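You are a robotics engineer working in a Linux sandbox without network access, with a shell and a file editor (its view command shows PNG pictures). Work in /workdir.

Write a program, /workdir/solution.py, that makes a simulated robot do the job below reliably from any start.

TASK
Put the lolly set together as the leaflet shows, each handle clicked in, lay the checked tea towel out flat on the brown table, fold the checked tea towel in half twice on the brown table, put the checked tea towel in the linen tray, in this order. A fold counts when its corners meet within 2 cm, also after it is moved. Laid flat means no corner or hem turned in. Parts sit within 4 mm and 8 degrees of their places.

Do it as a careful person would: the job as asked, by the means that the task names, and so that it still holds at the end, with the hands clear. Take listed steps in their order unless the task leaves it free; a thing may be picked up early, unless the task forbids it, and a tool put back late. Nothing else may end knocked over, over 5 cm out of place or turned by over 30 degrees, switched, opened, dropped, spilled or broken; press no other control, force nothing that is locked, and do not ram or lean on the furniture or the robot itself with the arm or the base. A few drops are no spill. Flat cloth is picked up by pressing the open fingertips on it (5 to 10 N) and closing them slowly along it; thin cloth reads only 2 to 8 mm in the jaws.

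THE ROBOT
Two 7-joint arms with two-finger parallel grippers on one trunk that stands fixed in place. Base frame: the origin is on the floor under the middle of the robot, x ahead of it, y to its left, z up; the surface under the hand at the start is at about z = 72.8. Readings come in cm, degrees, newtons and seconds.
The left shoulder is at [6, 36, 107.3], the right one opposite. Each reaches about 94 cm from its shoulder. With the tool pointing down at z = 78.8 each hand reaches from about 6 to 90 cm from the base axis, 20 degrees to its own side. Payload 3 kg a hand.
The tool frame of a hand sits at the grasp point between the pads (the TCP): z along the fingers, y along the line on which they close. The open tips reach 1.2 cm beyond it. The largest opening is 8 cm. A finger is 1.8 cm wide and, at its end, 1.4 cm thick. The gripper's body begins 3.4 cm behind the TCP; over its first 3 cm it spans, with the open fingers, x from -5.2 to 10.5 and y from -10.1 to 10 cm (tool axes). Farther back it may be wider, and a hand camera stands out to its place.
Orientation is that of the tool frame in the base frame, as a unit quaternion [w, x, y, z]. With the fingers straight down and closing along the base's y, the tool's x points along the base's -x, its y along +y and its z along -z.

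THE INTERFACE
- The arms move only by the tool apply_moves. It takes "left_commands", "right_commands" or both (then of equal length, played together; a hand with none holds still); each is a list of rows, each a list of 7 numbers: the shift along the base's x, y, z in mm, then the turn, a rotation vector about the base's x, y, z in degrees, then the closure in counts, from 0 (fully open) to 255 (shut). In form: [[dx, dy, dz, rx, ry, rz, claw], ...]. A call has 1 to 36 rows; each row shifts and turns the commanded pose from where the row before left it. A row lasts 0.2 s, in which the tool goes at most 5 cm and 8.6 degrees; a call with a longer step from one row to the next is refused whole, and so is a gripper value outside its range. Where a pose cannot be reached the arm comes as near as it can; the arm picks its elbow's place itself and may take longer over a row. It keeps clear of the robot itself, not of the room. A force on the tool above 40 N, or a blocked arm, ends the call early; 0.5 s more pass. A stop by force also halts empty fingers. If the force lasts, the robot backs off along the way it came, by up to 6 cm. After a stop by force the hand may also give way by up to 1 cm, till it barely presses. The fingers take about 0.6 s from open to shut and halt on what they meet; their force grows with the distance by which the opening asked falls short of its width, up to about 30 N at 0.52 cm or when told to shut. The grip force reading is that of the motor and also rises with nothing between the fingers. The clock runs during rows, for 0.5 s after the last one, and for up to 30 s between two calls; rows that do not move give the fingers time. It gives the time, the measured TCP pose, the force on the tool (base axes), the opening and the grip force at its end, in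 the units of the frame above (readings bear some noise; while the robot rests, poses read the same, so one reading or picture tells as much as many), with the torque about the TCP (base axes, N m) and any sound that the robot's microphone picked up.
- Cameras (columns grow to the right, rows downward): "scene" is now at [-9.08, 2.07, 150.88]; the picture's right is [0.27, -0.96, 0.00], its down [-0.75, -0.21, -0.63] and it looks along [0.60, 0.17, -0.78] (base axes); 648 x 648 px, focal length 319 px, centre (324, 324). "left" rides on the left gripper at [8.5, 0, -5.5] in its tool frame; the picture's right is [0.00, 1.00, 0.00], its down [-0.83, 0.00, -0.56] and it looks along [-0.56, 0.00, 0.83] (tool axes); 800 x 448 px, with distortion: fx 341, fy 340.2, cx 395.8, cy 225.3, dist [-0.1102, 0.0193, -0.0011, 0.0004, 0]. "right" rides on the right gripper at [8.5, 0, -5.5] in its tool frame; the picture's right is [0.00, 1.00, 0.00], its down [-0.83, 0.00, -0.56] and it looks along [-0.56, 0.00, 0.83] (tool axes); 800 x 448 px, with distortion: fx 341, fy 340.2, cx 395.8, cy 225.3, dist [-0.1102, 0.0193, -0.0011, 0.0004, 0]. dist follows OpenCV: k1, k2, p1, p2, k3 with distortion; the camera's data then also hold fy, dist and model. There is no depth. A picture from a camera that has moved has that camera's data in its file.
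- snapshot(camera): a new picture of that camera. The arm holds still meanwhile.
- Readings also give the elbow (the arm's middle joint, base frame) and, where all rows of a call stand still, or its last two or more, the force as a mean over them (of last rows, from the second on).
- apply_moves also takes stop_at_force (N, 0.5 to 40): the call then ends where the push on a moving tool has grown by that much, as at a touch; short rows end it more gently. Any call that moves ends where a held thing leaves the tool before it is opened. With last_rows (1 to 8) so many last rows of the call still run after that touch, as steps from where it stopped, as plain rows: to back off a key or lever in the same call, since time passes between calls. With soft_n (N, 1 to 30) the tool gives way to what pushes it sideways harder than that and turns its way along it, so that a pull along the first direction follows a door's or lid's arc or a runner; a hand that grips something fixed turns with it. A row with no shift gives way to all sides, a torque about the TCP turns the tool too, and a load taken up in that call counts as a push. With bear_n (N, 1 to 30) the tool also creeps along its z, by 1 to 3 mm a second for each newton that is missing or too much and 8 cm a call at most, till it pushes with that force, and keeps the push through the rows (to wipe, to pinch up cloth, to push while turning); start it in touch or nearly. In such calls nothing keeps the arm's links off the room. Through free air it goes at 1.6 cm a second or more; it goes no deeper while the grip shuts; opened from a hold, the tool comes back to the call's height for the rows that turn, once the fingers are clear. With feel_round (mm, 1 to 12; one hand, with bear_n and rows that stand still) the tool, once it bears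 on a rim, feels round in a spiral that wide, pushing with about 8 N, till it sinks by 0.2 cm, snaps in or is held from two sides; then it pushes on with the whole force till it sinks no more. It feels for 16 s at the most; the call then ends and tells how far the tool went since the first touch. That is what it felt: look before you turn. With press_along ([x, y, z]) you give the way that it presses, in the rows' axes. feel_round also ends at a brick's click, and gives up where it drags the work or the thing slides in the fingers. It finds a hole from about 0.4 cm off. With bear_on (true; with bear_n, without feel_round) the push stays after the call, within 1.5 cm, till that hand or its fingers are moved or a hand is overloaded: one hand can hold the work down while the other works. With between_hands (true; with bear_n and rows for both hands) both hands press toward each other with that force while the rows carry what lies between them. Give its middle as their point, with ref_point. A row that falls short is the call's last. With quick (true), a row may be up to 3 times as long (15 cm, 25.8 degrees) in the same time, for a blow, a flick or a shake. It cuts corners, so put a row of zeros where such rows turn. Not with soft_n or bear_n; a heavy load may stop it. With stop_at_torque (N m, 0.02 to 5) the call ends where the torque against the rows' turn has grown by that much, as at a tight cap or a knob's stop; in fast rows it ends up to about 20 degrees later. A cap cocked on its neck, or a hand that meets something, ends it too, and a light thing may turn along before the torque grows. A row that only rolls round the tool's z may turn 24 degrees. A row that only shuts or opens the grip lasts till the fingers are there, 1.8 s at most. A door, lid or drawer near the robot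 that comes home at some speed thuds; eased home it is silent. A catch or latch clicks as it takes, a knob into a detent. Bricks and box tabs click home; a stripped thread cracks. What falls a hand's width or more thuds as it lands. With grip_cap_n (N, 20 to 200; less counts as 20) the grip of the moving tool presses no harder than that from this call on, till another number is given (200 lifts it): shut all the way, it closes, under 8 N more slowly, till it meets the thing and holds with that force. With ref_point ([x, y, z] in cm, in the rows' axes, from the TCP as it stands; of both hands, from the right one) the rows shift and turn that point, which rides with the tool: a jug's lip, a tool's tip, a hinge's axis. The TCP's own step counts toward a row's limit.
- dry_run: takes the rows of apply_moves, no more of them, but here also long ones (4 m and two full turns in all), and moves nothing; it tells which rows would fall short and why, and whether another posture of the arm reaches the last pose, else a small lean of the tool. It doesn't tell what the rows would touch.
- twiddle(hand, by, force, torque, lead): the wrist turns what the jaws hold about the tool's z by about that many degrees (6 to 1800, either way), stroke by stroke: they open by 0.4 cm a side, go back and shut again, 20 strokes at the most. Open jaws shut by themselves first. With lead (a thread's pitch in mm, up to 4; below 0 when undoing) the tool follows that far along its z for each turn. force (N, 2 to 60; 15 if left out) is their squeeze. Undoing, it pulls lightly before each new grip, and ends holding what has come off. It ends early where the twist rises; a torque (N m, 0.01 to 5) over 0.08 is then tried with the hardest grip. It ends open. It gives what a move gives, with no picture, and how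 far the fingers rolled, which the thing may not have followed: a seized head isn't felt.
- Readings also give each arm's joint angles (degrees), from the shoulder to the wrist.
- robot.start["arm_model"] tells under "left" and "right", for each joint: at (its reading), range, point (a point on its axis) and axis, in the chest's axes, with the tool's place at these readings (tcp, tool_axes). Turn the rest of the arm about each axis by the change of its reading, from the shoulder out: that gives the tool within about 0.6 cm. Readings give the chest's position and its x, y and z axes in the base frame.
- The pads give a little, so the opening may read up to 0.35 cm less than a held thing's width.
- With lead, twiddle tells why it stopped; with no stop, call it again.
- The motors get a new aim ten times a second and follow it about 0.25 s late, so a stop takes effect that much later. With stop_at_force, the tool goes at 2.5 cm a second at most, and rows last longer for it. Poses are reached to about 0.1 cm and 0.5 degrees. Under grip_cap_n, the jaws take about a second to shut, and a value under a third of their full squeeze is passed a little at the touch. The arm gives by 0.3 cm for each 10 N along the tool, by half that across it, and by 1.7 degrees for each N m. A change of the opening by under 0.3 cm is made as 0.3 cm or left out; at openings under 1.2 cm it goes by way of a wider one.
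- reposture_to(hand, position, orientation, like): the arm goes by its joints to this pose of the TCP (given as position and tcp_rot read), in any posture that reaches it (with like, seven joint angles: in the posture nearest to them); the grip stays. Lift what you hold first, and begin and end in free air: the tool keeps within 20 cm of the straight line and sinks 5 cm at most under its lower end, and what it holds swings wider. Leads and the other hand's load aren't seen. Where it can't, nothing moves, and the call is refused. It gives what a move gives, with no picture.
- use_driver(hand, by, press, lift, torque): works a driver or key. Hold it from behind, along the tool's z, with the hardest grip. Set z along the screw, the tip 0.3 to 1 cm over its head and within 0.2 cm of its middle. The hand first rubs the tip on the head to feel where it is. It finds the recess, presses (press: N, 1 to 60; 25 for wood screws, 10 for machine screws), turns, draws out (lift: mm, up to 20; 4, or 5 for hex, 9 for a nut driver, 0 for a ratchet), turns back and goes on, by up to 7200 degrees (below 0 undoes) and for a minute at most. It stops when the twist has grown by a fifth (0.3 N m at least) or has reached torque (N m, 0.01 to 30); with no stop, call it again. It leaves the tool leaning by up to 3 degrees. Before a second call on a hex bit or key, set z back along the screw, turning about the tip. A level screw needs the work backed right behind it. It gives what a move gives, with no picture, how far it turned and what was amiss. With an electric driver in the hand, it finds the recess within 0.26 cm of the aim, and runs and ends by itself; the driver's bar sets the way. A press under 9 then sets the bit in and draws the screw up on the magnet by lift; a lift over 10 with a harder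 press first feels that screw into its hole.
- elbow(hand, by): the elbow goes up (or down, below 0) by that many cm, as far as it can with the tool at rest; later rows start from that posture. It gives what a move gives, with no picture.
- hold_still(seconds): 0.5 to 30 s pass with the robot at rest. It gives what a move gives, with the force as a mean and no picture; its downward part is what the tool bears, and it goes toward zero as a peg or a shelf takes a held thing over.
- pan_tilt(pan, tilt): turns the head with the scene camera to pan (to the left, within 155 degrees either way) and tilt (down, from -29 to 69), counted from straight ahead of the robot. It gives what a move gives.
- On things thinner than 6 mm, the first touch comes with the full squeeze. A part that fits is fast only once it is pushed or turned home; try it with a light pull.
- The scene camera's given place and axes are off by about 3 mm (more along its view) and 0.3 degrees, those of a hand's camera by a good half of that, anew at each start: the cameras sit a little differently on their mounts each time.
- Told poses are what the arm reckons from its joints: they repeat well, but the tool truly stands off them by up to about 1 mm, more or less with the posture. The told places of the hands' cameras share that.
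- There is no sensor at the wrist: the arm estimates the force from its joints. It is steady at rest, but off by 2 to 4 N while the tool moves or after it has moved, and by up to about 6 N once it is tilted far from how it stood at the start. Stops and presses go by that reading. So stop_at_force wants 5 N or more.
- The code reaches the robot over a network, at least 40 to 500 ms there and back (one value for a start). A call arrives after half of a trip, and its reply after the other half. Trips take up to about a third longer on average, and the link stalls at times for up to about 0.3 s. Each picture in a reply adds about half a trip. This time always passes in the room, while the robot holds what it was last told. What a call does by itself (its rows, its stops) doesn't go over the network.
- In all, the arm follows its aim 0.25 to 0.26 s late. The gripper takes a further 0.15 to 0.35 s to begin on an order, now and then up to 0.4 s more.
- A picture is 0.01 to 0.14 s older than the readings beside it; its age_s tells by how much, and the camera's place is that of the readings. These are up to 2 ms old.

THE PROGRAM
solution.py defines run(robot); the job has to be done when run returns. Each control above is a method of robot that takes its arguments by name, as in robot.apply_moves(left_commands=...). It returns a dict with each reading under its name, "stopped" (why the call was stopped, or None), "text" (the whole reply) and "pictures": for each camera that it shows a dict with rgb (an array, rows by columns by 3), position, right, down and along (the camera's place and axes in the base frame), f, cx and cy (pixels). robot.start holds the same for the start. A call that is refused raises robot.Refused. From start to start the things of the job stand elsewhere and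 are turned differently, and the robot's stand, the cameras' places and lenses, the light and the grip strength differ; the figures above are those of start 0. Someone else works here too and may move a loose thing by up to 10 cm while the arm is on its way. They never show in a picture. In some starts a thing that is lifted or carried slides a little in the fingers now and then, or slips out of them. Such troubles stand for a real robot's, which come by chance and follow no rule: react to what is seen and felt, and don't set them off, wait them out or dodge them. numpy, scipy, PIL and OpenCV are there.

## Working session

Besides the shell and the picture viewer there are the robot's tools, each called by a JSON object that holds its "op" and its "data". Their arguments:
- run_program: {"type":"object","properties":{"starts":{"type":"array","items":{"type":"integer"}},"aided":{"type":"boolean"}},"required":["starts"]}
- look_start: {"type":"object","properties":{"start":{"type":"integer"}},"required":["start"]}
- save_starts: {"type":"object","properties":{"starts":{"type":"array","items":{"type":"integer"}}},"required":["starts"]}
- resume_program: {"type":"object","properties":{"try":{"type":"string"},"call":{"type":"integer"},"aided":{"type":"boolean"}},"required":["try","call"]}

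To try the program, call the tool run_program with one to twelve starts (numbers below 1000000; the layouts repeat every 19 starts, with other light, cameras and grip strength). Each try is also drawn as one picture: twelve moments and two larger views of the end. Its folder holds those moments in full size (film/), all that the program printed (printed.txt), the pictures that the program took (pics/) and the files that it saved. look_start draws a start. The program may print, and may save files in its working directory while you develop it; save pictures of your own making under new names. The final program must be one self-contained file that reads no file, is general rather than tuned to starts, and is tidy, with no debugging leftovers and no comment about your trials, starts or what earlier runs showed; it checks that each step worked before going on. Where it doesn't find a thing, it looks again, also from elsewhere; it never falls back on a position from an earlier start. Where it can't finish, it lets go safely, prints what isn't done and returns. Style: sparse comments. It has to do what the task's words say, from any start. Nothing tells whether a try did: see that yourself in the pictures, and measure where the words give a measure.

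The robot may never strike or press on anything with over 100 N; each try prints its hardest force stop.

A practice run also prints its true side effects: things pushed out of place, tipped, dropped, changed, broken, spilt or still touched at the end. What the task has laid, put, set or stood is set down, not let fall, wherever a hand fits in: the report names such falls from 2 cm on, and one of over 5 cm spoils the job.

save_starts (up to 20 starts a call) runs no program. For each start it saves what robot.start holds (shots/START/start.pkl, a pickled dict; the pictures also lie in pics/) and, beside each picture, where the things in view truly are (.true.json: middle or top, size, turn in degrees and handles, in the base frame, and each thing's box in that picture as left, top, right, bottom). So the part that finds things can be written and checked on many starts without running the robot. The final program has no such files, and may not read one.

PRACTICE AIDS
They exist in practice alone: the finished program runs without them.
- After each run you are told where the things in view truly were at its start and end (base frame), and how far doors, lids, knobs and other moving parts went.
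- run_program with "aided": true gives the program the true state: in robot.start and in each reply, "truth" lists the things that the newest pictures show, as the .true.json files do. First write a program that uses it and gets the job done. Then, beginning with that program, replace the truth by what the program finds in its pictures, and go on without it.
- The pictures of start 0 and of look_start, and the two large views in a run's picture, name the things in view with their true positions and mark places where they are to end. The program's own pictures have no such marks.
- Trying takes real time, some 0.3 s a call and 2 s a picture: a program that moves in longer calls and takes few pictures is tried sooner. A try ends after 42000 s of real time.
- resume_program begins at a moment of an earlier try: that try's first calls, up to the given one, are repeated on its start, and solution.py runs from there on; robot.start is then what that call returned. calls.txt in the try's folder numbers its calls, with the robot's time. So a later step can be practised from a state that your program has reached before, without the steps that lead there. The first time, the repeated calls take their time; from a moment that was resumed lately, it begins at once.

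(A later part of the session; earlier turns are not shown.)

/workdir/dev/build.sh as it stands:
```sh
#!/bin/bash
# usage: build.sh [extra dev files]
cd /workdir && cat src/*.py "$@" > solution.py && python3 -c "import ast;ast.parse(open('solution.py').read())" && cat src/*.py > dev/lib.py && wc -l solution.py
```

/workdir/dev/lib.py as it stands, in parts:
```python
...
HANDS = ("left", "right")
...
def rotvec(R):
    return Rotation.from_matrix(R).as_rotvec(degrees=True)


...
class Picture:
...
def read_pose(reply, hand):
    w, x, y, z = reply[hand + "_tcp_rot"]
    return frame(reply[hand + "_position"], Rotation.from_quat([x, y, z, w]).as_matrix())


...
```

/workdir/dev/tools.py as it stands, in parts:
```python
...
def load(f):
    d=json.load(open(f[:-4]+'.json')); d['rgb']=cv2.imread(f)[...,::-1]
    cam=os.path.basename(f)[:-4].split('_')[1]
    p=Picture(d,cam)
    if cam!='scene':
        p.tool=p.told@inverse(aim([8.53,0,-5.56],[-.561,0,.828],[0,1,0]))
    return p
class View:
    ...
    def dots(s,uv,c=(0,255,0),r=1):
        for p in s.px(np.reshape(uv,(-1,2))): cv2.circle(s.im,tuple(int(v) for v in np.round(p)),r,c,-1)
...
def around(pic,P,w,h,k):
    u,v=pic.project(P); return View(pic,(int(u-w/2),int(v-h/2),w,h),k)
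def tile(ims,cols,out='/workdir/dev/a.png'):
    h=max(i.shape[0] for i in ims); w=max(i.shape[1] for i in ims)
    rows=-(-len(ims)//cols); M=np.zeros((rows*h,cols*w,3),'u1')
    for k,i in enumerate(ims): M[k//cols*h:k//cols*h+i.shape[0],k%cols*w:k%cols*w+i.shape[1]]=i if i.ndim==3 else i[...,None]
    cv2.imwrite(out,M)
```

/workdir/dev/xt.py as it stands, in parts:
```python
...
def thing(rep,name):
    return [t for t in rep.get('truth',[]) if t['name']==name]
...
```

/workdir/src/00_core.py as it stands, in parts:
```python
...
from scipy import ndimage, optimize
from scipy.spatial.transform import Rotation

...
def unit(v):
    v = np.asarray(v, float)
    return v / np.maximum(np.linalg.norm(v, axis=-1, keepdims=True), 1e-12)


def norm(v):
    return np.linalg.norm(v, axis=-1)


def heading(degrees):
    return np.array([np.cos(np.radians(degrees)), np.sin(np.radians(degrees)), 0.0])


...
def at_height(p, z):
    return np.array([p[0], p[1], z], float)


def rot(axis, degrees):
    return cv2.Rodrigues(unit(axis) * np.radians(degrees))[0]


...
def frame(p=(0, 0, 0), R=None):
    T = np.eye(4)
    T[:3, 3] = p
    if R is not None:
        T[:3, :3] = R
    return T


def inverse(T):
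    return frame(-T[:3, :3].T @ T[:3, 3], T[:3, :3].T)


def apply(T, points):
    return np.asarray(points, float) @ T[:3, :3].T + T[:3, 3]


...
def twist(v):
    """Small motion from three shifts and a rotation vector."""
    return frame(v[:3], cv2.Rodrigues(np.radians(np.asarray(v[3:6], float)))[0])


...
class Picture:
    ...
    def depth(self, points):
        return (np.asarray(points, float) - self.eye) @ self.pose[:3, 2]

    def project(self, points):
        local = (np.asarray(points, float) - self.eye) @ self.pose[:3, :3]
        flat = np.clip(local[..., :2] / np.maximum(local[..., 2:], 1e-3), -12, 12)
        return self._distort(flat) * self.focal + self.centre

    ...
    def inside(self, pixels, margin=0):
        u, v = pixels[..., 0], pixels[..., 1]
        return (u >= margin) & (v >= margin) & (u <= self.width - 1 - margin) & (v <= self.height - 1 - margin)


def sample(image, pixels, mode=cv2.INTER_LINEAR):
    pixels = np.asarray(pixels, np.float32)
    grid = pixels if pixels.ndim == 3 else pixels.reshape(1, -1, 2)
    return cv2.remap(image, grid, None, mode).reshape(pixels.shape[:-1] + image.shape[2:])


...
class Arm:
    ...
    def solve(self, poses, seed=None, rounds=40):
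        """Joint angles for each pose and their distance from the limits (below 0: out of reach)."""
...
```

{"op": "resume_program", "data": {"try": "runs/010_start5", "call": 31, "aided": true}}

```text
start 5: the program ran to its end; ended at 91 s after 16 calls; force stops 0; side effects: none; picture: runs/011_start5/film.png
truly, at the start (base frame, cm): lolly stand middle [60.4, -19.5, 74.7], turned 81.0 degrees; filling funnel middle [35.9, -26.0, 75.3], turned -92.0 degrees; lolly mould middle [47.7, -21.2, 76.2], turned -92.0 degrees; lolly mould middle [43.5, -29.9, 76.2], turned -131.0 degrees; lolly mould middle [38.1, -48.9, 76.2], turned -92.0 degrees; lolly handle middle [42.8, -33.3, 74.2], turned -168.0 degrees; lolly handle middle [67.0, -39.0, 74.2], turned 25.0 degrees; lolly handle middle [59.2, -55.9, 74.2], turned 117.0 degrees; checked tea towel middle [52.1, 3.1, 74.8], its own corners [[42.5, 1.3, 72.7], [48.6, -10.2, 73.3], [64.3, 8.8, 72.7], [51.7, 16.6, 72.9]], 25% lying open; brown table top [66.9, -2.7, 72.6], turned -101.0 degrees; tray top [69.3, 44.1, 73.2], turned -117.0 degrees; drying block middle [56.3, -39.9, 74.1], turned -101.0 degrees; linen tray middle [69.3, 44.1, 74.4], turned -117.0 degrees; lolly set leaflet middle [83.8, -39.8, 85.9], turned -99.0 degrees
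truly, at the end (base frame, cm): lolly stand middle [60.4, -19.5, 74.7], turned 81.0 degrees; filling funnel middle [35.9, -26.0, 75.3], turned -92.0 degrees; lolly mould middle [47.7, -21.2, 76.2], turned -92.0 degrees; lolly mould middle [42.4, -30.3, 76.2], turned -130.0 degrees; lolly mould middle [38.1, -48.9, 76.2], turned -92.0 degrees; lolly handle middle [42.5, -33.5, 74.2], turned -163.0 degrees; lolly handle middle [67.0, -39.0, 74.2], turned 25.0 degrees; lolly handle middle [59.2, -55.9, 74.2], turned 117.0 degrees; checked tea towel middle [57.6, 6.7, 72.9], its own corners [[86.0, 19.5, 72.7], [79.0, -14.3, 73.2], [39.4, -5.3, 73.1], [35.9, 25.4, 72.7]], 92% lying open; brown table top [66.9, -2.7, 72.6], turned -101.0 degrees; tray top [69.3, 44.1, 73.2], turned -117.0 degrees; linen tray middle [69.3, 44.1, 74.4], turned -117.0 degrees
   towel [[80.5, 16.8, 79.8], [73.3, -6.4, 77.1], [74.3, -7.9, 128.0], [77.0, 17.4, 124.5]] 0.08 128.2
hang 154 [ 77.41  17.44 126.7 ] [-0.6 -7.  -3.1] 0.22 45.1 | clock: 65.9
hang 154 [ 72.39  -7.53 126.58] [ 2.7  4.  -1.4] 0.22 45.2 | clock: 65.9
   towel [[83.1, 15.8, 78.9], [77.5, -8.2, 77.0], [73.2, -6.4, 127.8], [77.6, 18.4, 124.4]] 0.07 128.1
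hang 166 [ 77.61  18.04 126.53] [-0.4 -4.2 -0.6] 0.18 45.0 | clock: 69.4
hang 166 [ 72.58  -7.81 126.47] [-0.7 -1.3  1.4] 0.22 44.4 | clock: 69.4
   towel [[84.2, 15.7, 79.1], [74.6, -9.3, 77.3], [72.9, -7.2, 127.9], [77.6, 19.0, 124.5]] 0.08 128.1
hang 169 [ 77.61  18.73 126.63] [-0.1 -5.8 -1.4] 0.18 44.9 | clock: 70.3
hang 169 [ 72.3   -8.65 126.53] [-0.4  1.3  2.6] 0.22 45.7 | clock: 70.3
   towel [[100.6, 10.4, 79.0], [93.2, -9.4, 76.8], [86.6, -10.3, 127.4], [90.6, 14.6, 123.4]] 0.09 127.4
hang 179 [ 90.52  14.81 125.57] [-0.1 -1.5 -2. ] 0.18 44.6 | clock: 73.3
hang 179 [ 85.53 -10.95 125.76] [ 0.5 -1.3  1.7] 0.22 45.4 | clock: 73.3
   towel [[86.0, 19.5, 72.7], [79.0, -14.3, 73.2], [37.3, -0.1, 76.1], [39.7, 25.3, 73.8]] 0.88 77.4
hang 207 [40.45 24.26 75.63] [ 1.9 -2.1 -0.8] 0.18 44.8 | clock: 82.4
hang 207 [35.54 -1.23 75.64] [ 1.6 -1.3  1. ] 0.22 44.9 | clock: 82.4
   towel [[86.0, 19.5, 72.7], [79.0, -14.3, 73.2], [39.4, -5.3, 73.1], [35.9, 25.4, 72.7]] 0.92 75.0
```

```bash
cd /workdir/dev && rm a.png; python3 -c "
from tools import *
F=sorted(glob.glob('../runs/011_start5/pics/*.png'))[-6:]
S=[f for f in F if 'scene' in f]; L=[f for f in F if 'left' in f]
a=[around(load(f),[62,8,z],200,200,2).im for f,z in zip(S,[110,110,110,110,76])]
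b=[cv2.resize(cv2.imread(f)[:,176:624],(400,400)) for f in L]
tile(a+b,3)
"
```

```text
(no output)
```

View /workdir/dev/a.png

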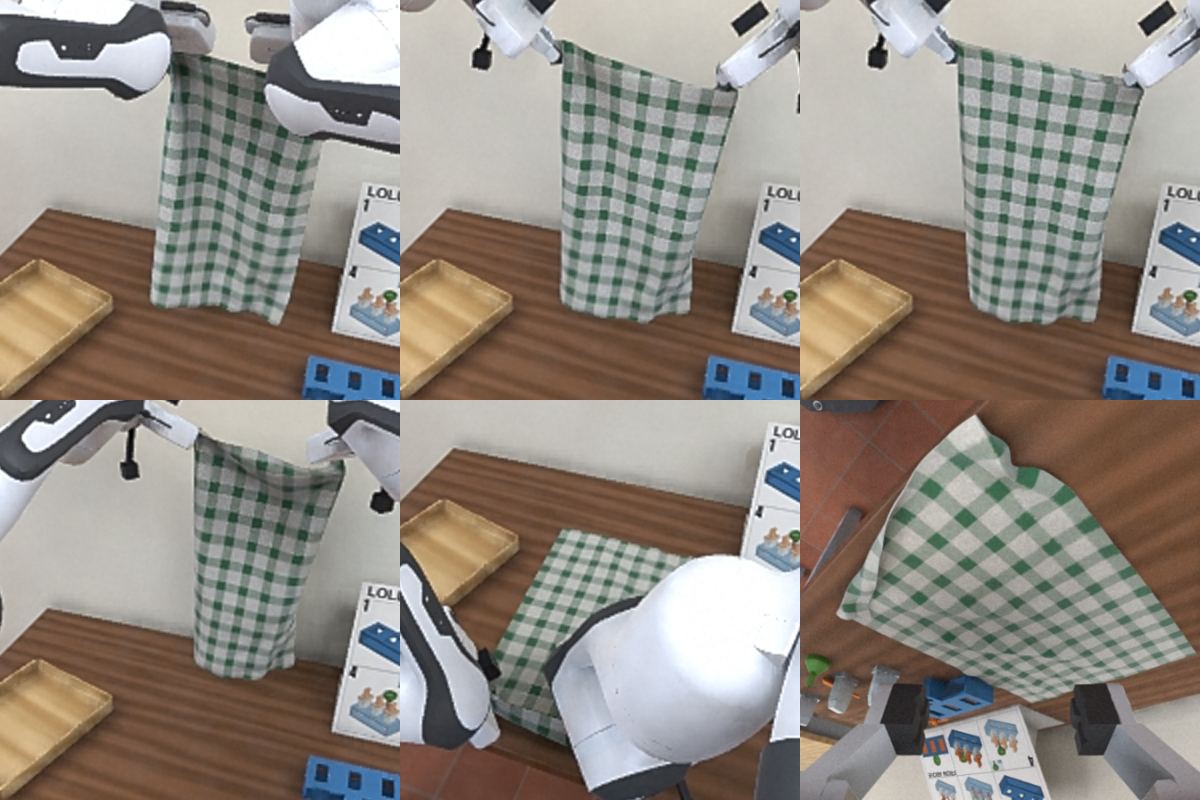

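```bash
cd /workdir/dev && python3 -c "
from tools import *
def ab(c): c=c.astype(float)+6; return np.round([np.log(c[0]/c[1]),np.log(c[1]/c[2]),c.max()-6],2)
for s in [3,5,12,13,14,15]:
  th=json.load(open(f'../shots/{s}/pics/000_scene.true.json'))['things']
  for cam in ['scene','right']:
    p=load(f'../shots/{s}/pics/000_{cam}.png'); im=cv2.GaussianBlur(p.rgb,(0,0),.8); out=[];seen=set()
    for t in th:
        n=t['name'].split()[-1]
        if n in seen or n in('towel','leaflet'): continue
        c=np.array(t.get('centre',t.get('top')))
        if n=='table': c=c-25*heading(t['yaw']+90)-10*heading(t['yaw'])
        if n in('stand','block'): c=c+3*heading(t['yaw'])+[0,0,2]
        uv=p.project(c)
        if p.inside(uv) and p.depth(c)>0: seen.add(n); out.append(n+str(ab(sample(im,uv)).tolist()))
    print(s,cam,*out)
"; cd ..; cat > src/10_vision.py <<'EOF'
# ---------------------------------------------------------------- colours

def ramp(value, off, on):
    return np.clip((value - off) / (on - off), 0, 1)


def tints(rgb):
    """Log ratios red/green and green/blue, and the brightness."""
    rgb = rgb.astype(np.float32)
    log = np.log(rgb + 6)
    return log[..., 0] - log[..., 1], log[..., 1] - log[..., 2], rgb.max(-1)


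def likeness(rgb, colour):
    a, b, light = tints(rgb)
    if colour == "orange":
        return ramp(a + b, 0.9, 1.2) * ramp(a, 0.36, 0.48) * ramp(b, 0.38, 0.58) * ramp(light, 35, 60)
    if colour == "blue":
        return ramp(a + b, -0.1, -0.45) * ramp(b, 0.0, -0.12)
    if colour == "green":
        return ramp(a, 0.05, -0.2) * ramp(b + 0.5 * a, 0.2, 0.4)
    if colour == "pale":
        return ramp(a, 0.18, 0.08) * ramp(a, -0.35, -0.2) * ramp(np.abs(b), 0.3, 0.18) * ramp(light, 45, 75)
    if colour == "wood":
        return ramp(b - a, -0.02, 0.12) * ramp(a, 0.48, 0.38) * ramp(a, 0.02, 0.1) * ramp(b, 0.18, 0.28)
    if colour == "brown":
        return ramp(a, 0.08, 0.16) * ramp(b - a, 0.12, -0.02) * ramp(a + b, 1.2, 0.95)
    return ramp(light, 80, 50)


def colour_map(picture, colour):
    if colour not in picture.cache:
        picture.cache[colour] = likeness(cv2.GaussianBlur(picture.rgb, (0, 0), 0.6), colour).astype(np.float32)
    return picture.cache[colour]


# ---------------------------------------------------------------- shapes

class Hull:
    """A convex solid."""

    def __init__(self, corners):
        self.corners = np.asarray(corners, float)
        hull = ConvexHull(self.corners)
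        self.planes, face = np.unique(hull.equations.round(6), axis=0, return_inverse=True)
        face = face.ravel()
        edges = [(*np.delete(hull.simplices[i], k), face[i], face[j])
                 for i, near in enumerate(hull.neighbors) for k, j in enumerate(near) if face[i] < face[j]]
        self.edges, self.faces = np.hsplit(np.array(edges), 2)

    def distance(self, points):
        """Signed distance, which near edges errs on the short side."""
        return (points @ self.planes[:, :3].T + self.planes[:, 3]).max(-1)

    def entry(self, eye, points, grow):
        """Where the line from the eye (0) through each point (1) enters the solid; inf if it misses."""
        height = self.planes[:, :3] @ eye + self.planes[:, 3] - grow
        rate = (points - eye) @ self.planes[:, :3].T
        cut = -height / np.where(np.abs(rate) < 1e-9, 1e-9, rate)
        near, far = np.where(rate < 0, cut, -np.inf).max(1), np.where(rate >= 0, cut, np.inf).min(1)
        return np.where((near < far) & (far > 0), near, np.inf)

    def outline(self, eye, spacing):
        """Points on the silhouette and the outward direction at each."""
        facing = self.planes[:, :3] @ eye + self.planes[:, 3] > 0
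        a, b = self.corners[self.edges[facing[self.faces[:, 0]] != facing[self.faces[:, 1]]].T]
        outward = unit(np.cross(b - a, a - eye))
        outward *= np.sign(((a - self.corners.mean(0)) * outward).sum(1, keepdims=True))
        counts = np.maximum(1, np.round(norm(np.cross(b - a, unit(a - eye))) / spacing)).astype(int)
        edge = np.repeat(np.arange(len(a)), counts)
        share = (np.arange(len(edge)) - (np.cumsum(counts) - counts)[edge] + 0.5) / counts[edge]
        return a[edge] + share[:, None] * (b - a)[edge], outward[edge]


def box(low, high):
    return Hull(list(itertools.product(*zip(low, high))))


def taper(*levels):
    """Solid through rectangles given as (z, width in x, width in y)."""
    return Hull([(i * wx / 2, j * wy / 2, z) for z, wx, wy in levels for i in (-1, 1) for j in (-1, 1)])


def turned(*levels):
    """Solid through circles given as (z, diameter)."""
    return Hull([heading(a) * d / 2 + z * Z for z, d in levels for a in np.arange(0, 360, 18)])


class Shape:
    def __init__(self, name, colour, hulls, rests=(), grain=0.6):
        self.name, self.colour, self.hulls = name, colour, hulls
        self.corners = np.vstack([h.corners for h in hulls])
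        self.middle = (self.corners.min(0) + self.corners.max(0)) / 2
        self.radius = norm(self.corners - self.middle).max()
        self.rests = [self.resting(R) for R in rests or [np.eye(3)]]
        skin = []
        for hull in hulls:
            for a, b, c in hull.corners[ConvexHull(hull.corners).simplices]:
                n = int(1.5 * max(norm(b - a), norm(c - a), norm(c - b)) / grain) + 1
                skin += [a + (i * (b - a) + j * (c - a)) / n for i in range(n + 1) for j in range(n + 1 - i)]
        skin = np.vstack([self.corners, skin])
        skin = skin[self.distance(skin) > -0.01]
        self.skin = skin[np.unique(np.round(skin / grain), axis=0, return_index=True)[1]]

    def resting(self, R):
        return frame(-at_height(R @ self.middle, (self.corners @ R.T)[:, 2].min()), R)

    def distance(self, points):
        return np.min([h.distance(points) for h in self.hulls], 0)


class Thing:
    def __init__(self, shape, pose):
        self.shape, self.pose = shape, pose

    @property
    def middle(self):
        return apply(self.pose, self.shape.middle)

    @property
    def skin(self):
        return apply(self.pose, self.shape.skin)

    def distance(self, points):
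        return self.shape.distance(apply(inverse(self.pose), points))

    def entry(self, eye, points, grow):
        back = inverse(self.pose)
        return np.min([h.entry(apply(back, eye), apply(back, points), grow) for h in self.shape.hulls], 0)

    def outline(self, picture, spacing=4.0):
        eye = apply(inverse(self.pose), picture.eye)
        pixel = norm(eye - self.shape.middle) / picture.focal[0]
        found = [h.outline(eye, spacing * pixel) for h in self.shape.hulls]
        points, outward = (np.vstack(part) for part in zip(*found))
        free = np.all([np.isinf(h.entry(eye, points + k * pixel * outward, 0.0))
                       for h in self.shape.hulls for k in (0.5, 2.5)], 0)
        return points[free], outward[free]

    def draw(self, picture, canvas, value=1):
        for hull in self.shape.hulls:
            a, b = apply(self.pose, hull.corners)[hull.edges.T]
            points = np.linspace(a, b, 5).reshape(-1, 3)
            points = points[picture.depth(points) > 1.0]
            if len(points) > 2:
                rim = cv2.convexHull(np.round(16 * picture.project(points)).astype(np.int32))
                cv2.fillConvexPoly(canvas, rim, value, shift=4)
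        return canvas


EOF
cat > src/12_models.py <<'EOF'
MOULD = Shape("mould", "pale",
              [taper((0, 1.4, 3.3), (1.8, 2.0, 4.0), (6.4, 2.0, 4.0)), taper((6.4, 2.7, 4.7), (7.2, 2.7, 4.7))],
              [rot(Y, 180), rot(Y, 86), rot(X, 86), np.eye(3)])
EOF
cat > src/14_fit.py <<'EOF'
# ---------------------------------------------------------------- fitting shapes to pictures

def match_outline(thing, picture, reach, others=()):
    """Pairs points of the thing's silhouette with the colour edges found within `reach` pixels."""
    local, outward = thing.outline(picture)
    points = apply(thing.pose, local)
    pixels = picture.project(points)
    keep = picture.inside(pixels, 4) & (picture.depth(points) > 2)
    for other in others:
        if other is not thing and keep.any():
            behind_too = other.shape.colour == thing.shape.colour
            keep[keep] = other.entry(picture.eye, points[keep], 0.15) > (1e3 if behind_too else 1.0)
    if not keep.any():
        return np.zeros((0, 3)), np.zeros((0, 2)), np.zeros((0, 2)), 0
    local, pixels = local[keep], pixels[keep]
    normals = unit(picture.project(apply(thing.pose, local + 0.02 * outward[keep])) - pixels)
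    steps = np.arange(-reach - 4, reach + 4.1, 0.5)
    profile = sample(picture.rgb, pixels[:, None] + steps[:, None] * normals[:, None]).astype(np.float32)
    alike = ndimage.uniform_filter1d(likeness(profile, thing.shape.colour), 3, axis=1)
    drop = alike[:, 5:-11] - alike[:, 11:-5]
    best = (drop * (1 - 0.35 * np.abs(steps[8:-8]) / reach)).argmax(1)
    rows = np.arange(len(best))
    window = profile[rows[:, None], best[:, None] + np.arange(2, 15)]
    change = window[:, :2].mean(1) - window[:, -2:].mean(1)
    slope = np.maximum(((window[:, :-1] - window[:, 1:]) * change[:, None]).sum(-1), 0)
    slope = np.maximum(slope - 0.3 * slope.max(1, keepdims=True), 0) + 1e-6
    offset = steps[best + 8] + slope @ np.arange(-2.75, 3, 0.5) / slope.sum(1)
    good = drop[rows, best] > 0.4
    return local[good], (pixels + offset[:, None] * normals)[good], normals[good], len(good)


def fit(thing, views, spread, axes=None, reaches=(10, 6, 4, 3)):
    """Moves the thing until its silhouette lies on the edges in the views.

    A view is a picture with the things that may hide this one. `spread` is the expected error of
    the pose, as shifts and turns in the frame `axes`; a zero holds that freedom fixed. Returns the
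    share of the silhouette that lies on an edge.
    """
    axes = frame(thing.middle) if axes is None else axes
    first = inverse(axes) @ thing.pose
    basis = np.diag(np.asarray(spread, float))[np.nonzero(spread)]
    state, errors, total = np.zeros(len(basis)), np.zeros(0), 0

    def residuals(v, matches):
        pose = axes @ twist(v @ basis) @ first
        return np.concatenate([((picture.project(apply(pose, local)) - pixels) * normals).sum(1)
                               for (picture, _), (local, pixels, normals, _) in zip(views, matches)])

    for reach in reaches:
        matches = [match_outline(thing, picture, reach, others) for picture, others in views]
        total = sum(m[3] for m in matches)
        if sum(len(m[0]) for m in matches) < 8:
            return 0.0
        state, errors = robust_solve(lambda v: residuals(v, matches), state, reach / 4)
        thing.pose = axes @ twist(state @ basis) @ first
    return float((np.abs(errors) < 1.5).sum() / total)


def robust_solve(residuals, state, scale):
    """Gauss-Newton with outliers weighed down and a unit prior on the state."""
    unit_steps = np.eye(len(state))
    for widen in (3, 2, 1, 1, 1):
        errors = residuals(state)
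        J = np.column_stack([(residuals(state + 1e-3 * e) - errors) * 1e3 for e in unit_steps])
        weight = 1 / (1 + (errors / (scale * widen)) ** 2)
        state = state - np.linalg.solve(J.T @ (weight[:, None] * J) + unit_steps, J.T @ (weight * errors) + state)
    return state, residuals(state)


EOF
sed -i 's/^from scipy.spatial.transform import Rotation/from scipy.spatial import ConvexHull\nfrom scipy.spatial.transform import Rotation/' src/00_core.py; dev/build.sh; cd dev; cat > m1.py <<'EOF'
from tools import *
F=sorted(glob.glob('../runs/003_start5/pics/*right.png'))
P={os.path.basename(f)[:3]:load(f) for f in F}
tz=72.6
def ortho(p,T,xr,yr,res=0.02):
    xs=np.arange(*xr,res); ys=np.arange(*yr,res)
    G=np.stack(np.meshgrid(xs,ys),-1); G=apply(T,np.concatenate([G,G[...,:1]*0],-1))
    im=sample(p.rgb,p.project(G),cv2.INTER_CUBIC)[...,::-1].copy()
    for x in range(int(np.ceil(xr[0])),int(xr[1])+1):
        for y in range(int(np.ceil(yr[0])),int(yr[1])+1):
            cv2.circle(im,(round((x-xr[0])/res),round((y-yr[0])/res)),2 if x or y else 4,(0,255,255),-1)
    return im
if __name__=='__main__':
    a=ortho(P['004'],frame([60.4,-19.5,76.8],rot(Z,81)),(-9,9),(-6,6))
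    # handle: x along the handle's z, y along its y
    zdir=heading(117)*np.sin(np.radians(106))+Z*np.cos(np.radians(106)); ydir=heading(207)
    b=ortho(P['026'],frame([59.2,-55.9,74.2],np.column_stack([zdir,ydir,np.cross(zdir,ydir)])),(-5,5),(-3,3))
    c=ortho(P['024'],frame([59.2,-55.9,74.2],np.column_stack([zdir,ydir,np.cross(zdir,ydir)])),(-5,5),(-3,3))
    cv2.imwrite('a.png',np.hstack([a,np.vstack([b,c])]))
EOF
python3 m1.py
```

```text
3 scene stand[-0.62, -0.29, 167.0] funnel[-0.4, 0.76, 118.0] mould[0.02, 0.05, 136.0] handle[0.54, 0.69, 169.0] table[0.08, 0.27, 99.0] tray[0.2, 0.41, 201.0] block[0.24, 0.45, 170.0]
3 right stand[-0.63, -0.23, 172.0] funnel[-0.46, 0.93, 138.0] mould[-0.03, 0.06, 235.0] handle[0.61, 0.99, 152.0] block[0.23, 0.51, 176.0]
5 scene stand[-0.58, -0.34, 183.0] funnel[-0.4, 0.77, 113.0] mould[-0.06, -0.04, 196.0] handle[0.51, 0.55, 171.0] table[0.31, 0.25, 127.0] tray[0.16, 0.31, 208.0] block[0.19, 0.36, 191.0]
5 right stand[-0.57, -0.34, 156.0] mould[-0.03, -0.01, 156.0] handle[0.66, 1.03, 156.0] block[0.23, 0.39, 167.0]
12 scene stand[-0.55, -0.31, 161.0] funnel[-0.28, 0.71, 108.0] mould[-0.03, -0.01, 184.0] handle[0.55, 0.61, 146.0] table[0.35, 0.3, 99.0] tray[0.2, 0.39, 174.0] block[0.21, 0.38, 170.0]
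12 right stand[-0.62, -0.31, 172.0] funnel[-0.42, 0.87, 101.0] mould[-0.04, -0.01, 169.0] handle[0.6, 1.02, 196.0] table[0.29, 0.21, 116.0] block[0.24, 0.44, 166.0]
13 scene stand[-0.62, -0.34, 146.0] funnel[-0.44, 0.84, 98.0] mould[-0.06, -0.02, 157.0] handle[0.55, 0.83, 145.0] table[0.31, 0.3, 100.0] tray[0.18, 0.35, 158.0] block[0.24, 0.39, 131.0]
13 right stand[-0.65, -0.35, 173.0] mould[-0.05, -0.03, 173.0] handle[0.61, 1.01, 170.0] block[0.22, 0.39, 157.0]
14 scene stand[-0.6, -0.32, 162.0] funnel[-0.38, 0.73, 110.0] mould[-0.06, 0.01, 133.0] handle[0.55, 0.87, 179.0] table[0.31, 0.29, 129.0] tray[0.15, 0.34, 210.0] block[0.2, 0.38, 184.0]
14 right stand[-0.59, -0.29, 171.0] funnel[-0.42, 0.89, 160.0] mould[0.0, 0.0, 254.0] handle[0.62, 1.05, 206.0] table[0.33, 0.27, 159.0] block[0.24, 0.45, 206.0]
15 scene stand[-0.58, -0.34, 164.0] funnel[-0.46, 0.78, 125.0] mould[-0.04, -0.04, 169.0] handle[0.64, 0.95, 156.0] table[0.34, 0.27, 114.0] tray[0.18, 0.3, 195.0] block[0.25, 0.42, 161.0]
15 right stand[-0.61, -0.33, 184.0] funnel[-0.44, 0.8, 123.0] mould[-0.04, -0.03, 233.0] handle[0.61, 0.79, 160.0] table[0.31, 0.21, 130.0] tray[0.17, 0.29, 202.0] block[0.21, 0.39, 182.0]
566 solution.py
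```

View /workdir/dev/a.png

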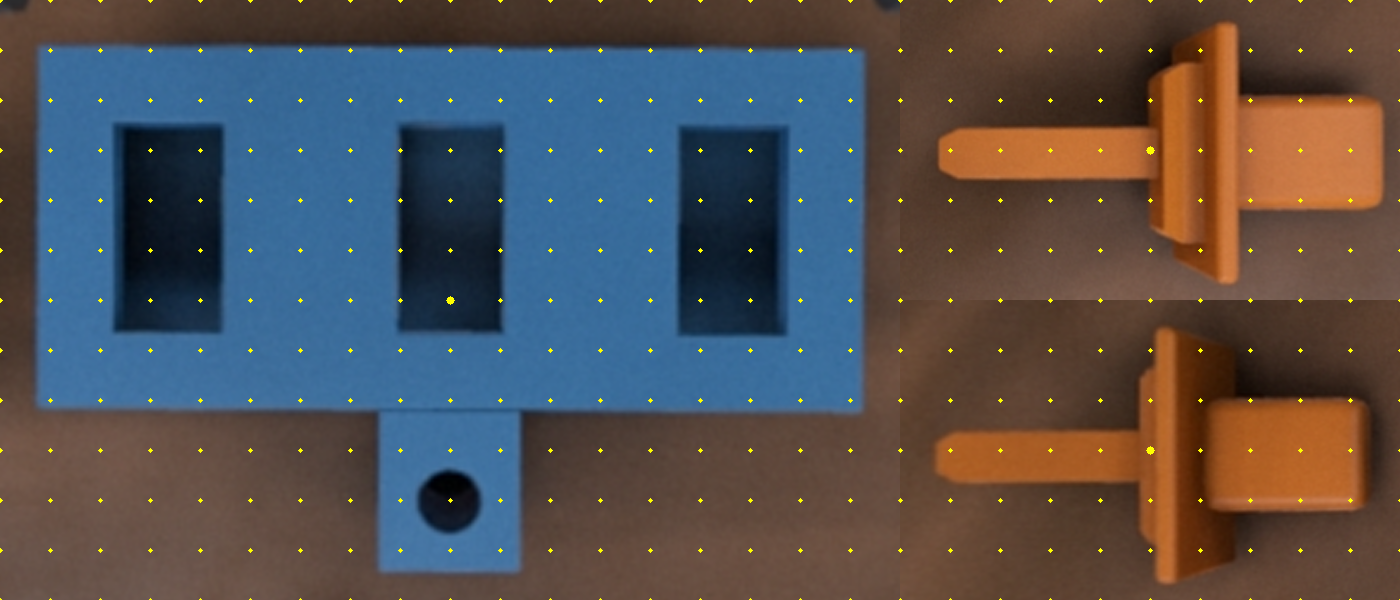

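```bash
cd /workdir && cat > src/12_models.py <<'EOF'
# The parts have z up as they sit in the finished set, and x across their thin side.
MOULD = Shape("mould", "pale",
              [taper((0, 1.4, 3.3), (1.8, 2.0, 4.0), (6.4, 2.0, 4.0)), taper((6.4, 2.7, 4.7), (7.2, 2.7, 4.7))],
              [rot(Y, 180), rot(Y, 86), rot(X, 86), np.eye(3)])
PAD = Shape("pad", "black", [Hull([(s * x, y, z) for s in (-1, 1) for y in (0.0, 1.0)
                                   for x, z in ((0.87, -0.56), (0.87, 0.95), (0.78, 1.14), (0.6, 1.22))])])
FINGER = Shape("finger", "pale", [box((-0.88, 0, -0.58), (0.88, 1.42, 1.22)),
                                  Hull([(s * x, y, z) for s in (-1, 1) for x, y, z in (
                                      (0.9, 0.9, -0.5), (0.9, 1.6, -0.5), (1.05, 1.7, -2.6), (1.05, 2.65, -2.5),
                                      (1.05, 1.7, -4.0), (1.05, 2.65, -4.0))])])


def fingers(tool, opening, shape=FINGER):
    return [Thing(shape, tool @ frame(R=rot(Z, turn)) @ frame(opening / 2 * Y)) for turn in (0, 180)]


EOF
cat >> src/14_fit.py <<'EOF'
def calibrate_mount(pictures):
    """How a hand camera truly sits, from where it sees the pads of its own fingers."""
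    spread = np.array([0.15, 0.15, 0.25, 0.05, 0.05, 0.1])
    state = np.zeros(6)

    def residuals(v, matches):
        for picture in pictures:
            picture.pose = picture.told @ twist(v * spread)
        return np.concatenate([((picture.project(apply(pad.pose, local)) - pixels) * normals).sum(1)
                               for picture, pad, (local, pixels, normals, _) in matches])

    for reach in (14, 8, 4, 3):
        matches = [(p, pad, match_outline(pad, p, reach)) for p in pictures for pad in fingers(p.tool, p.opening, PAD)]
        state, errors = robust_solve(lambda v: residuals(v, matches), state, reach / 4)
    return twist(state * spread), float((np.abs(errors) < 1.5).sum() / sum(m[2][3] for m in matches))


EOF
dev/build.sh; cd dev; cat >> tools.py <<'EOF'
def shot(s,cam):
    d=pickle.load(open(f'/workdir/shots/{s}/start.pkl','rb'))
    if cam=='scene': return Picture(d['pictures'][cam],cam)
    return Picture(d['pictures'][cam],cam,read_pose(d,cam),d[cam+'_gripper_width'])
def show_fit(v,thing,others=(),reach=3):
    p=v.pic
    l,px,n,c=match_outline(thing,p,reach,others)
    v.dots(px,(0,0,255)); v.dots(p.project(apply(thing.pose,thing.outline(p,2)[0])),(0,255,0),0)
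    return v
EOF
python3 -c "
from tools import *
ims=[];A=[]
for s in range(19):
  for h in HANDS:
    p=shot(s,h); M,q=calibrate_mount([p]); A.append([*M[:3,3],*rotvec(M[:3,:3]),q])
    if s in(2,7):
        for b in [(180,295,100,110),(510,295,100,110)]:
            v=View(p,b,3.5); [show_fit(v,t) for t in fingers(p.tool,p.opening,PAD)]; ims.append(v.im)
A=np.array(A); print(A.reshape(19,-1)); print(A[::2].mean(0),A[1::2].mean(0),A.std(0)); tile(ims,4)
"
```

```text
596 solution.py
[[ 0.05  0.08  0.1  -0.   -0.   -0.02  0.48  0.18  0.19  0.14 -0.    0.   -0.01  0.66]
 [-0.05 -0.14  0.05  0.    0.01  0.05  0.56  0.08  0.01  0.26 -0.    0.01  0.03  0.55]
 [-0.08 -0.04 -0.   -0.   -0.    0.02  0.61  0.2   0.05 -0.3  -0.    0.   -0.    0.42]
 [ 0.11 -0.15  0.31  0.   -0.   -0.02  0.52 -0.11 -0.06 -0.15 -0.    0.    0.04  0.59]
 [-0.04 -0.03 -0.    0.   -0.    0.01  0.58 -0.18  0.09  0.14 -0.   -0.    0.04  0.53]
 [-0.12 -0.05  0.09 -0.    0.    0.05  0.57  0.09  0.09  0.02 -0.    0.01  0.03  0.51]
 [-0.08 -0.24 -0.15  0.   -0.01 -0.06  0.59  0.03  0.    0.12 -0.    0.    0.04  0.54]
 [-0.11  0.03  0.15 -0.   -0.01 -0.03  0.57 -0.11 -0.08 -0.15 -0.   -0.    0.04  0.61]
 [ 0.07 -0.22  0.15  0.    0.   -0.02  0.63  0.26 -0.16 -0.08  0.    0.   -0.03  0.54]
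 [ 0.01 -0.25  0.36  0.   -0.    0.03  0.51 -0.12 -0.24  0.12  0.   -0.    0.02  0.55]
 [ 0.07 -0.21  0.07  0.    0.    0.    0.61  0.14 -0.13 -0.14 -0.    0.   -0.01  0.62]
 [-0.21 -0.48 -0.14  0.01 -0.01 -0.04  0.54 -0.07  0.04  0.26 -0.   -0.    0.01  0.61]
 [ 0.08 -0.09  0.12  0.    0.    0.01  0.62  0.04 -0.16  0.16  0.   -0.   -0.01  0.56]
 [ 0.15 -0.08  0.31  0.    0.   -0.01  0.57 -0.02  0.15 -0.13 -0.01  0.    0.01  0.58]
 [ 0.2  -0.18 -0.46  0.    0.   -0.02  0.59  0.09 -0.06 -0.17 -0.    0.01  0.05  0.33]
 [-0.01 -0.03  0.36 -0.    0.    0.03  0.59 -0.05 -0.03 -0.02 -0.    0.    0.03  0.59]
 [-0.03 -0.05  0.01 -0.    0.    0.03  0.53 -0.28  0.25 -0.01 -0.01 -0.01 -0.01  0.46]
 [-0.04 -0.07  0.14  0.   -0.   -0.04  0.52  0.1  -0.14  0.21  0.    0.01 -0.    0.61]
 [-0.08 -0.01 -0.19 -0.    0.    0.03  0.6   0.19 -0.19  0.21  0.    0.   -0.01  0.64]]
[-0.01 -0.12  0.07  0.   -0.   -0.    0.57] [ 0.02 -0.02  0.03 -0.    0.    0.01  0.55] [0.12 0.14 0.18 0.   0.   0.03 0.06]
```

View /workdir/dev/a.png

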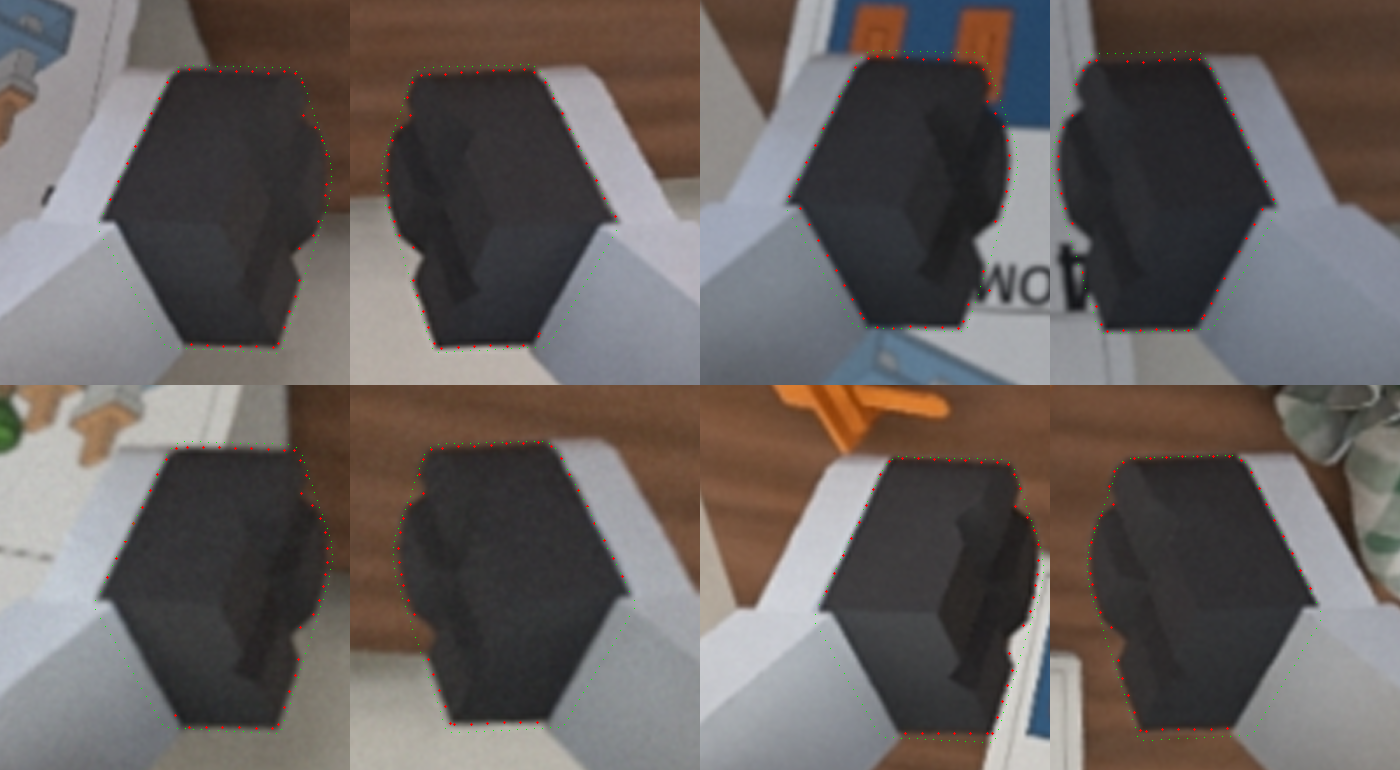

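```bash
cd /workdir && python3 - <<'EOF'
s=open('src/14_fit.py').read()
s=s.replace("weight = 1 / (1 +","weight = 4 / (1 +").replace("0.05, 0.05, 0.1])","0.05, 0.05, 0.2])")
open('src/14_fit.py','w').write(s)
EOF
dev/build.sh; cd dev; cat > m2.py <<'EOF'
from tools import *
import lib
from m1 import P,tz
def sil_res(hulls,pose,pic,px):
    # signed pixel distance of the edge points to the union silhouette
    rays=pic.rays(px)@pic.pose[:3,:3]; q=rays[:,:2]/rays[:,2:]
    D=[]
    for h in hulls:
        L=apply(inverse(pic.pose)@pose,h); E=ConvexHull(L[:,:2]/L[:,2:]).equations
        D.append((q@E[:,:2].T+E[:,2]).max(1))
    return np.min(D,0)*340
def tp(*lv): return np.array([(i*wx/2,j*wy/2,z) for z,wx,wy in lv for i in(-1,1) for j in(-1,1)])
def tn(*lv): return np.array([heading(a)*d/2+z*Z for z,d in lv for a in np.arange(0,360,18)])
def bx(lo,hi): return np.array(list(itertools.product(*zip(lo,hi))),float)
def pad(d): return [np.array([(s*x,y,z) for s in(-1,1) for y in(0,d[0]) for x,z in((d[1],d[2]),(d[3],.95),(d[3]-.09,1.14),(d[3]-.27,1.22))])]
pics=[shot(s,h) for s in range(19) for h in HANDS]
M=[]
for p in pics:
    m,_=calibrate_mount([p]); M.append((p,p.pose.copy(),[(t.pose,match_outline(t,p,3)[1]) for t in fingers(p.tool,p.opening,PAD)]))
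out=[]
for p,T,ms in M:
    def f(v):
        p.pose=T@twist([*v[3:6],0,0,v[6]]); return np.concatenate([sil_res(pad([v[0],v[1],-.56,v[2]]),pose,p,px) for pose,px in ms])
    r=optimize.least_squares(f,[1,.87,.87,0,0,0,0],loss='cauchy',f_scale=.4,diff_step=None); out.append([*r.x[:3],*(inverse(p.told)@p.pose)[:3,3]])
np.set_printoptions(precision=3); print(np.median(out,0),np.std(out,0),np.mean(out[::2],0),np.mean(out[1::2],0))
for p in P.values(): p.tool=p.told@inverse(inverse(pics[11].tool)@pics[11].told); p.opening=7.99
Mt,q=calibrate_mount(list(P.values())); print('mount',Mt[:3,3],rotvec(Mt[:3,:3]),q)
mk={'mould':(lambda d:[tp((0,d[0],d[1]),(d[2],d[3],d[4]),(d[5],d[3],d[4])),tp((d[5],d[6],d[7]),(d[8],d[6],d[7]))],[1.4,3.3,1.8,2,4,6.4,2.7,4.7,7.2],'pale'),
 'handle':(lambda d:[tp((-4.3,d[0],.5),(-3.9,d[0],d[1]),(.4,d[0],d[1])),tp((d[2],d[3]-.3,d[4]-.3),(d[2]+.3,d[3],d[4]),(d[5],d[3],d[4])),tp((d[5],d[6],d[7]),(d[8],d[6],d[7])),tp((d[8],d[9],d[10]),(d[11],d[9],d[10]))],[.3,1,.35,1.4,3.4,1.1,2.7,4.7,1.45,1,2.2,4.3],'orange'),
 'funnel':(lambda d:[tn((0,d[0]),(d[1],d[2]),(d[3],d[2])),tn((d[3],d[4]),(d[5],d[6]),(d[7],d[6]))],[.8,.5,1.1,2.4,1.6,4.4,4.4,5.4],'green'),
 'stand':(lambda d:[bx((-d[0],-d[1],0),(d[0],d[1],d[4])),bx((-d[2],d[1],0),(d[2],d[3],d[4]))],[8.2,3.6,1.4,6.8,4.2],'blue')}
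def hp(c,yaw,tilt,mid): return frame(c,rot(Z,yaw)@rot(Y,tilt))@frame(-np.array(mid))
objs=[('stand',hp([60.4,-19.5,74.7],81,0,[0,1.6,2.1])),('funnel',hp([35.9,-26,75.3],0,180,[0,0,2.7])),('mould',hp([47.7,-21.2,76.2],-92,180,[0,0,3.6])),('mould',hp([38.1,-48.9,76.2],-92,180,[0,0,3.6])),
 ('handle',hp([42.8,-33.3,74.2],-168,106,[0,0,0])),('handle',hp([59.2,-55.9,74.2],117,106,[0,0,0]))]
ims=[]
for n,T in objs:
    fn,d,col=mk[n]; d0=np.array(d,float); t=Thing(Shape(n,col,[Hull(h) for h in fn(d)]),T.copy())
    views=[(p,fingers(p.tool,8)) for p in P.values() if p.inside(p.project(t.middle),10) and 0<p.depth(t.middle) and norm(p.eye-t.middle)<32]
    q=fit(t,views,[.5,.5,.5,3,3,3])
    for it in range(2):
        ms=[(p,match_outline(t,p,3,o)[1]) for p,o in views]; ms=[m for m in ms if len(m[1])]
        T1=t.pose
        r=optimize.least_squares(lambda v:np.concatenate([sil_res(fn(v[6:]),T1@twist(v[:6]),p,px) for p,px in ms]+[(v[6:]-d0)*2,v[:6]*.2]),[0]*6+list(d),loss='cauchy',f_scale=.7)
        d=r.x[6:]; t=Thing(Shape(n,col,[Hull(h) for h in fn(d)]),T1@twist(r.x[:6]))
    print(n,len(views),round(q,2),'dims',d,'off',t.middle-apply(T,t.shape.middle),rotvec(t.pose[:3,:3]@T[:3,:3].T),'rms',np.median(np.abs(r.fun)))
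    for p,o in sorted(views,key=lambda v:norm(v[0].eye-t.middle))[:2]: ims.append(show_fit(around(p,t.middle,*((330,330,1) if n=='stand' else (165,165,2))),t,o).im)
tile(ims,4)
EOF
python3 m2.py
```

```text
596 solution.py
[ 1.02   0.801  0.793 -0.    -0.037  0.097] [0.009 0.012 0.008 0.124 0.136 0.179] [ 1.021  0.802  0.793 -0.013 -0.093  0.091] [ 1.02   0.803  0.793  0.024 -0.003  0.052]
mount [0.078 0.044 0.055] [-0.101  0.002 -0.029] 0.5687074829931973
stand 3 0.9 dims [8.247 3.591 1.421 6.836 3.914] off [-0.015  0.047  0.285] [-0.295 -1.178  0.132] rms 0.28239447705658327
funnel 4 0.93 dims [0.745 0.4   1.093 2.541 1.773 4.184 4.418 5.358] off [-0.032 -0.051  0.014] [ 0.515 -0.508  0.315] rms 0.3784885224998269
mould 4 0.79 dims [1.402 3.114 1.823 2.019 3.97  6.181 2.773 4.621 7.117] off [-0.01   0.002  0.014] [0.55  0.301 0.329] rms 0.4386229961336568
mould 3 0.96 dims [1.364 3.111 1.557 2.007 4.036 6.406 2.74  4.779 7.14 ] off [ 0.043 -0.068  0.035] [ 0.343 -0.094  0.625] rms 0.24259796016056892
handle 4 0.59 dims [0.113 1.009 0.065 1.25  3.297 0.802 2.608 4.605 1.085 0.497 2.154 4.263] off [ 0.092 -0.013  0.14 ] [-0.348  0.673  0.268] rms 0.39754256686439926
handle 3 0.66 dims [0.268 1.003 0.04  1.52  3.413 0.761 2.734 4.584 1.011 0.573 2.175 4.153] off [0.005 0.022 0.011] [ 0.529  0.353 -0.112] rms 0.31021709749721577
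```

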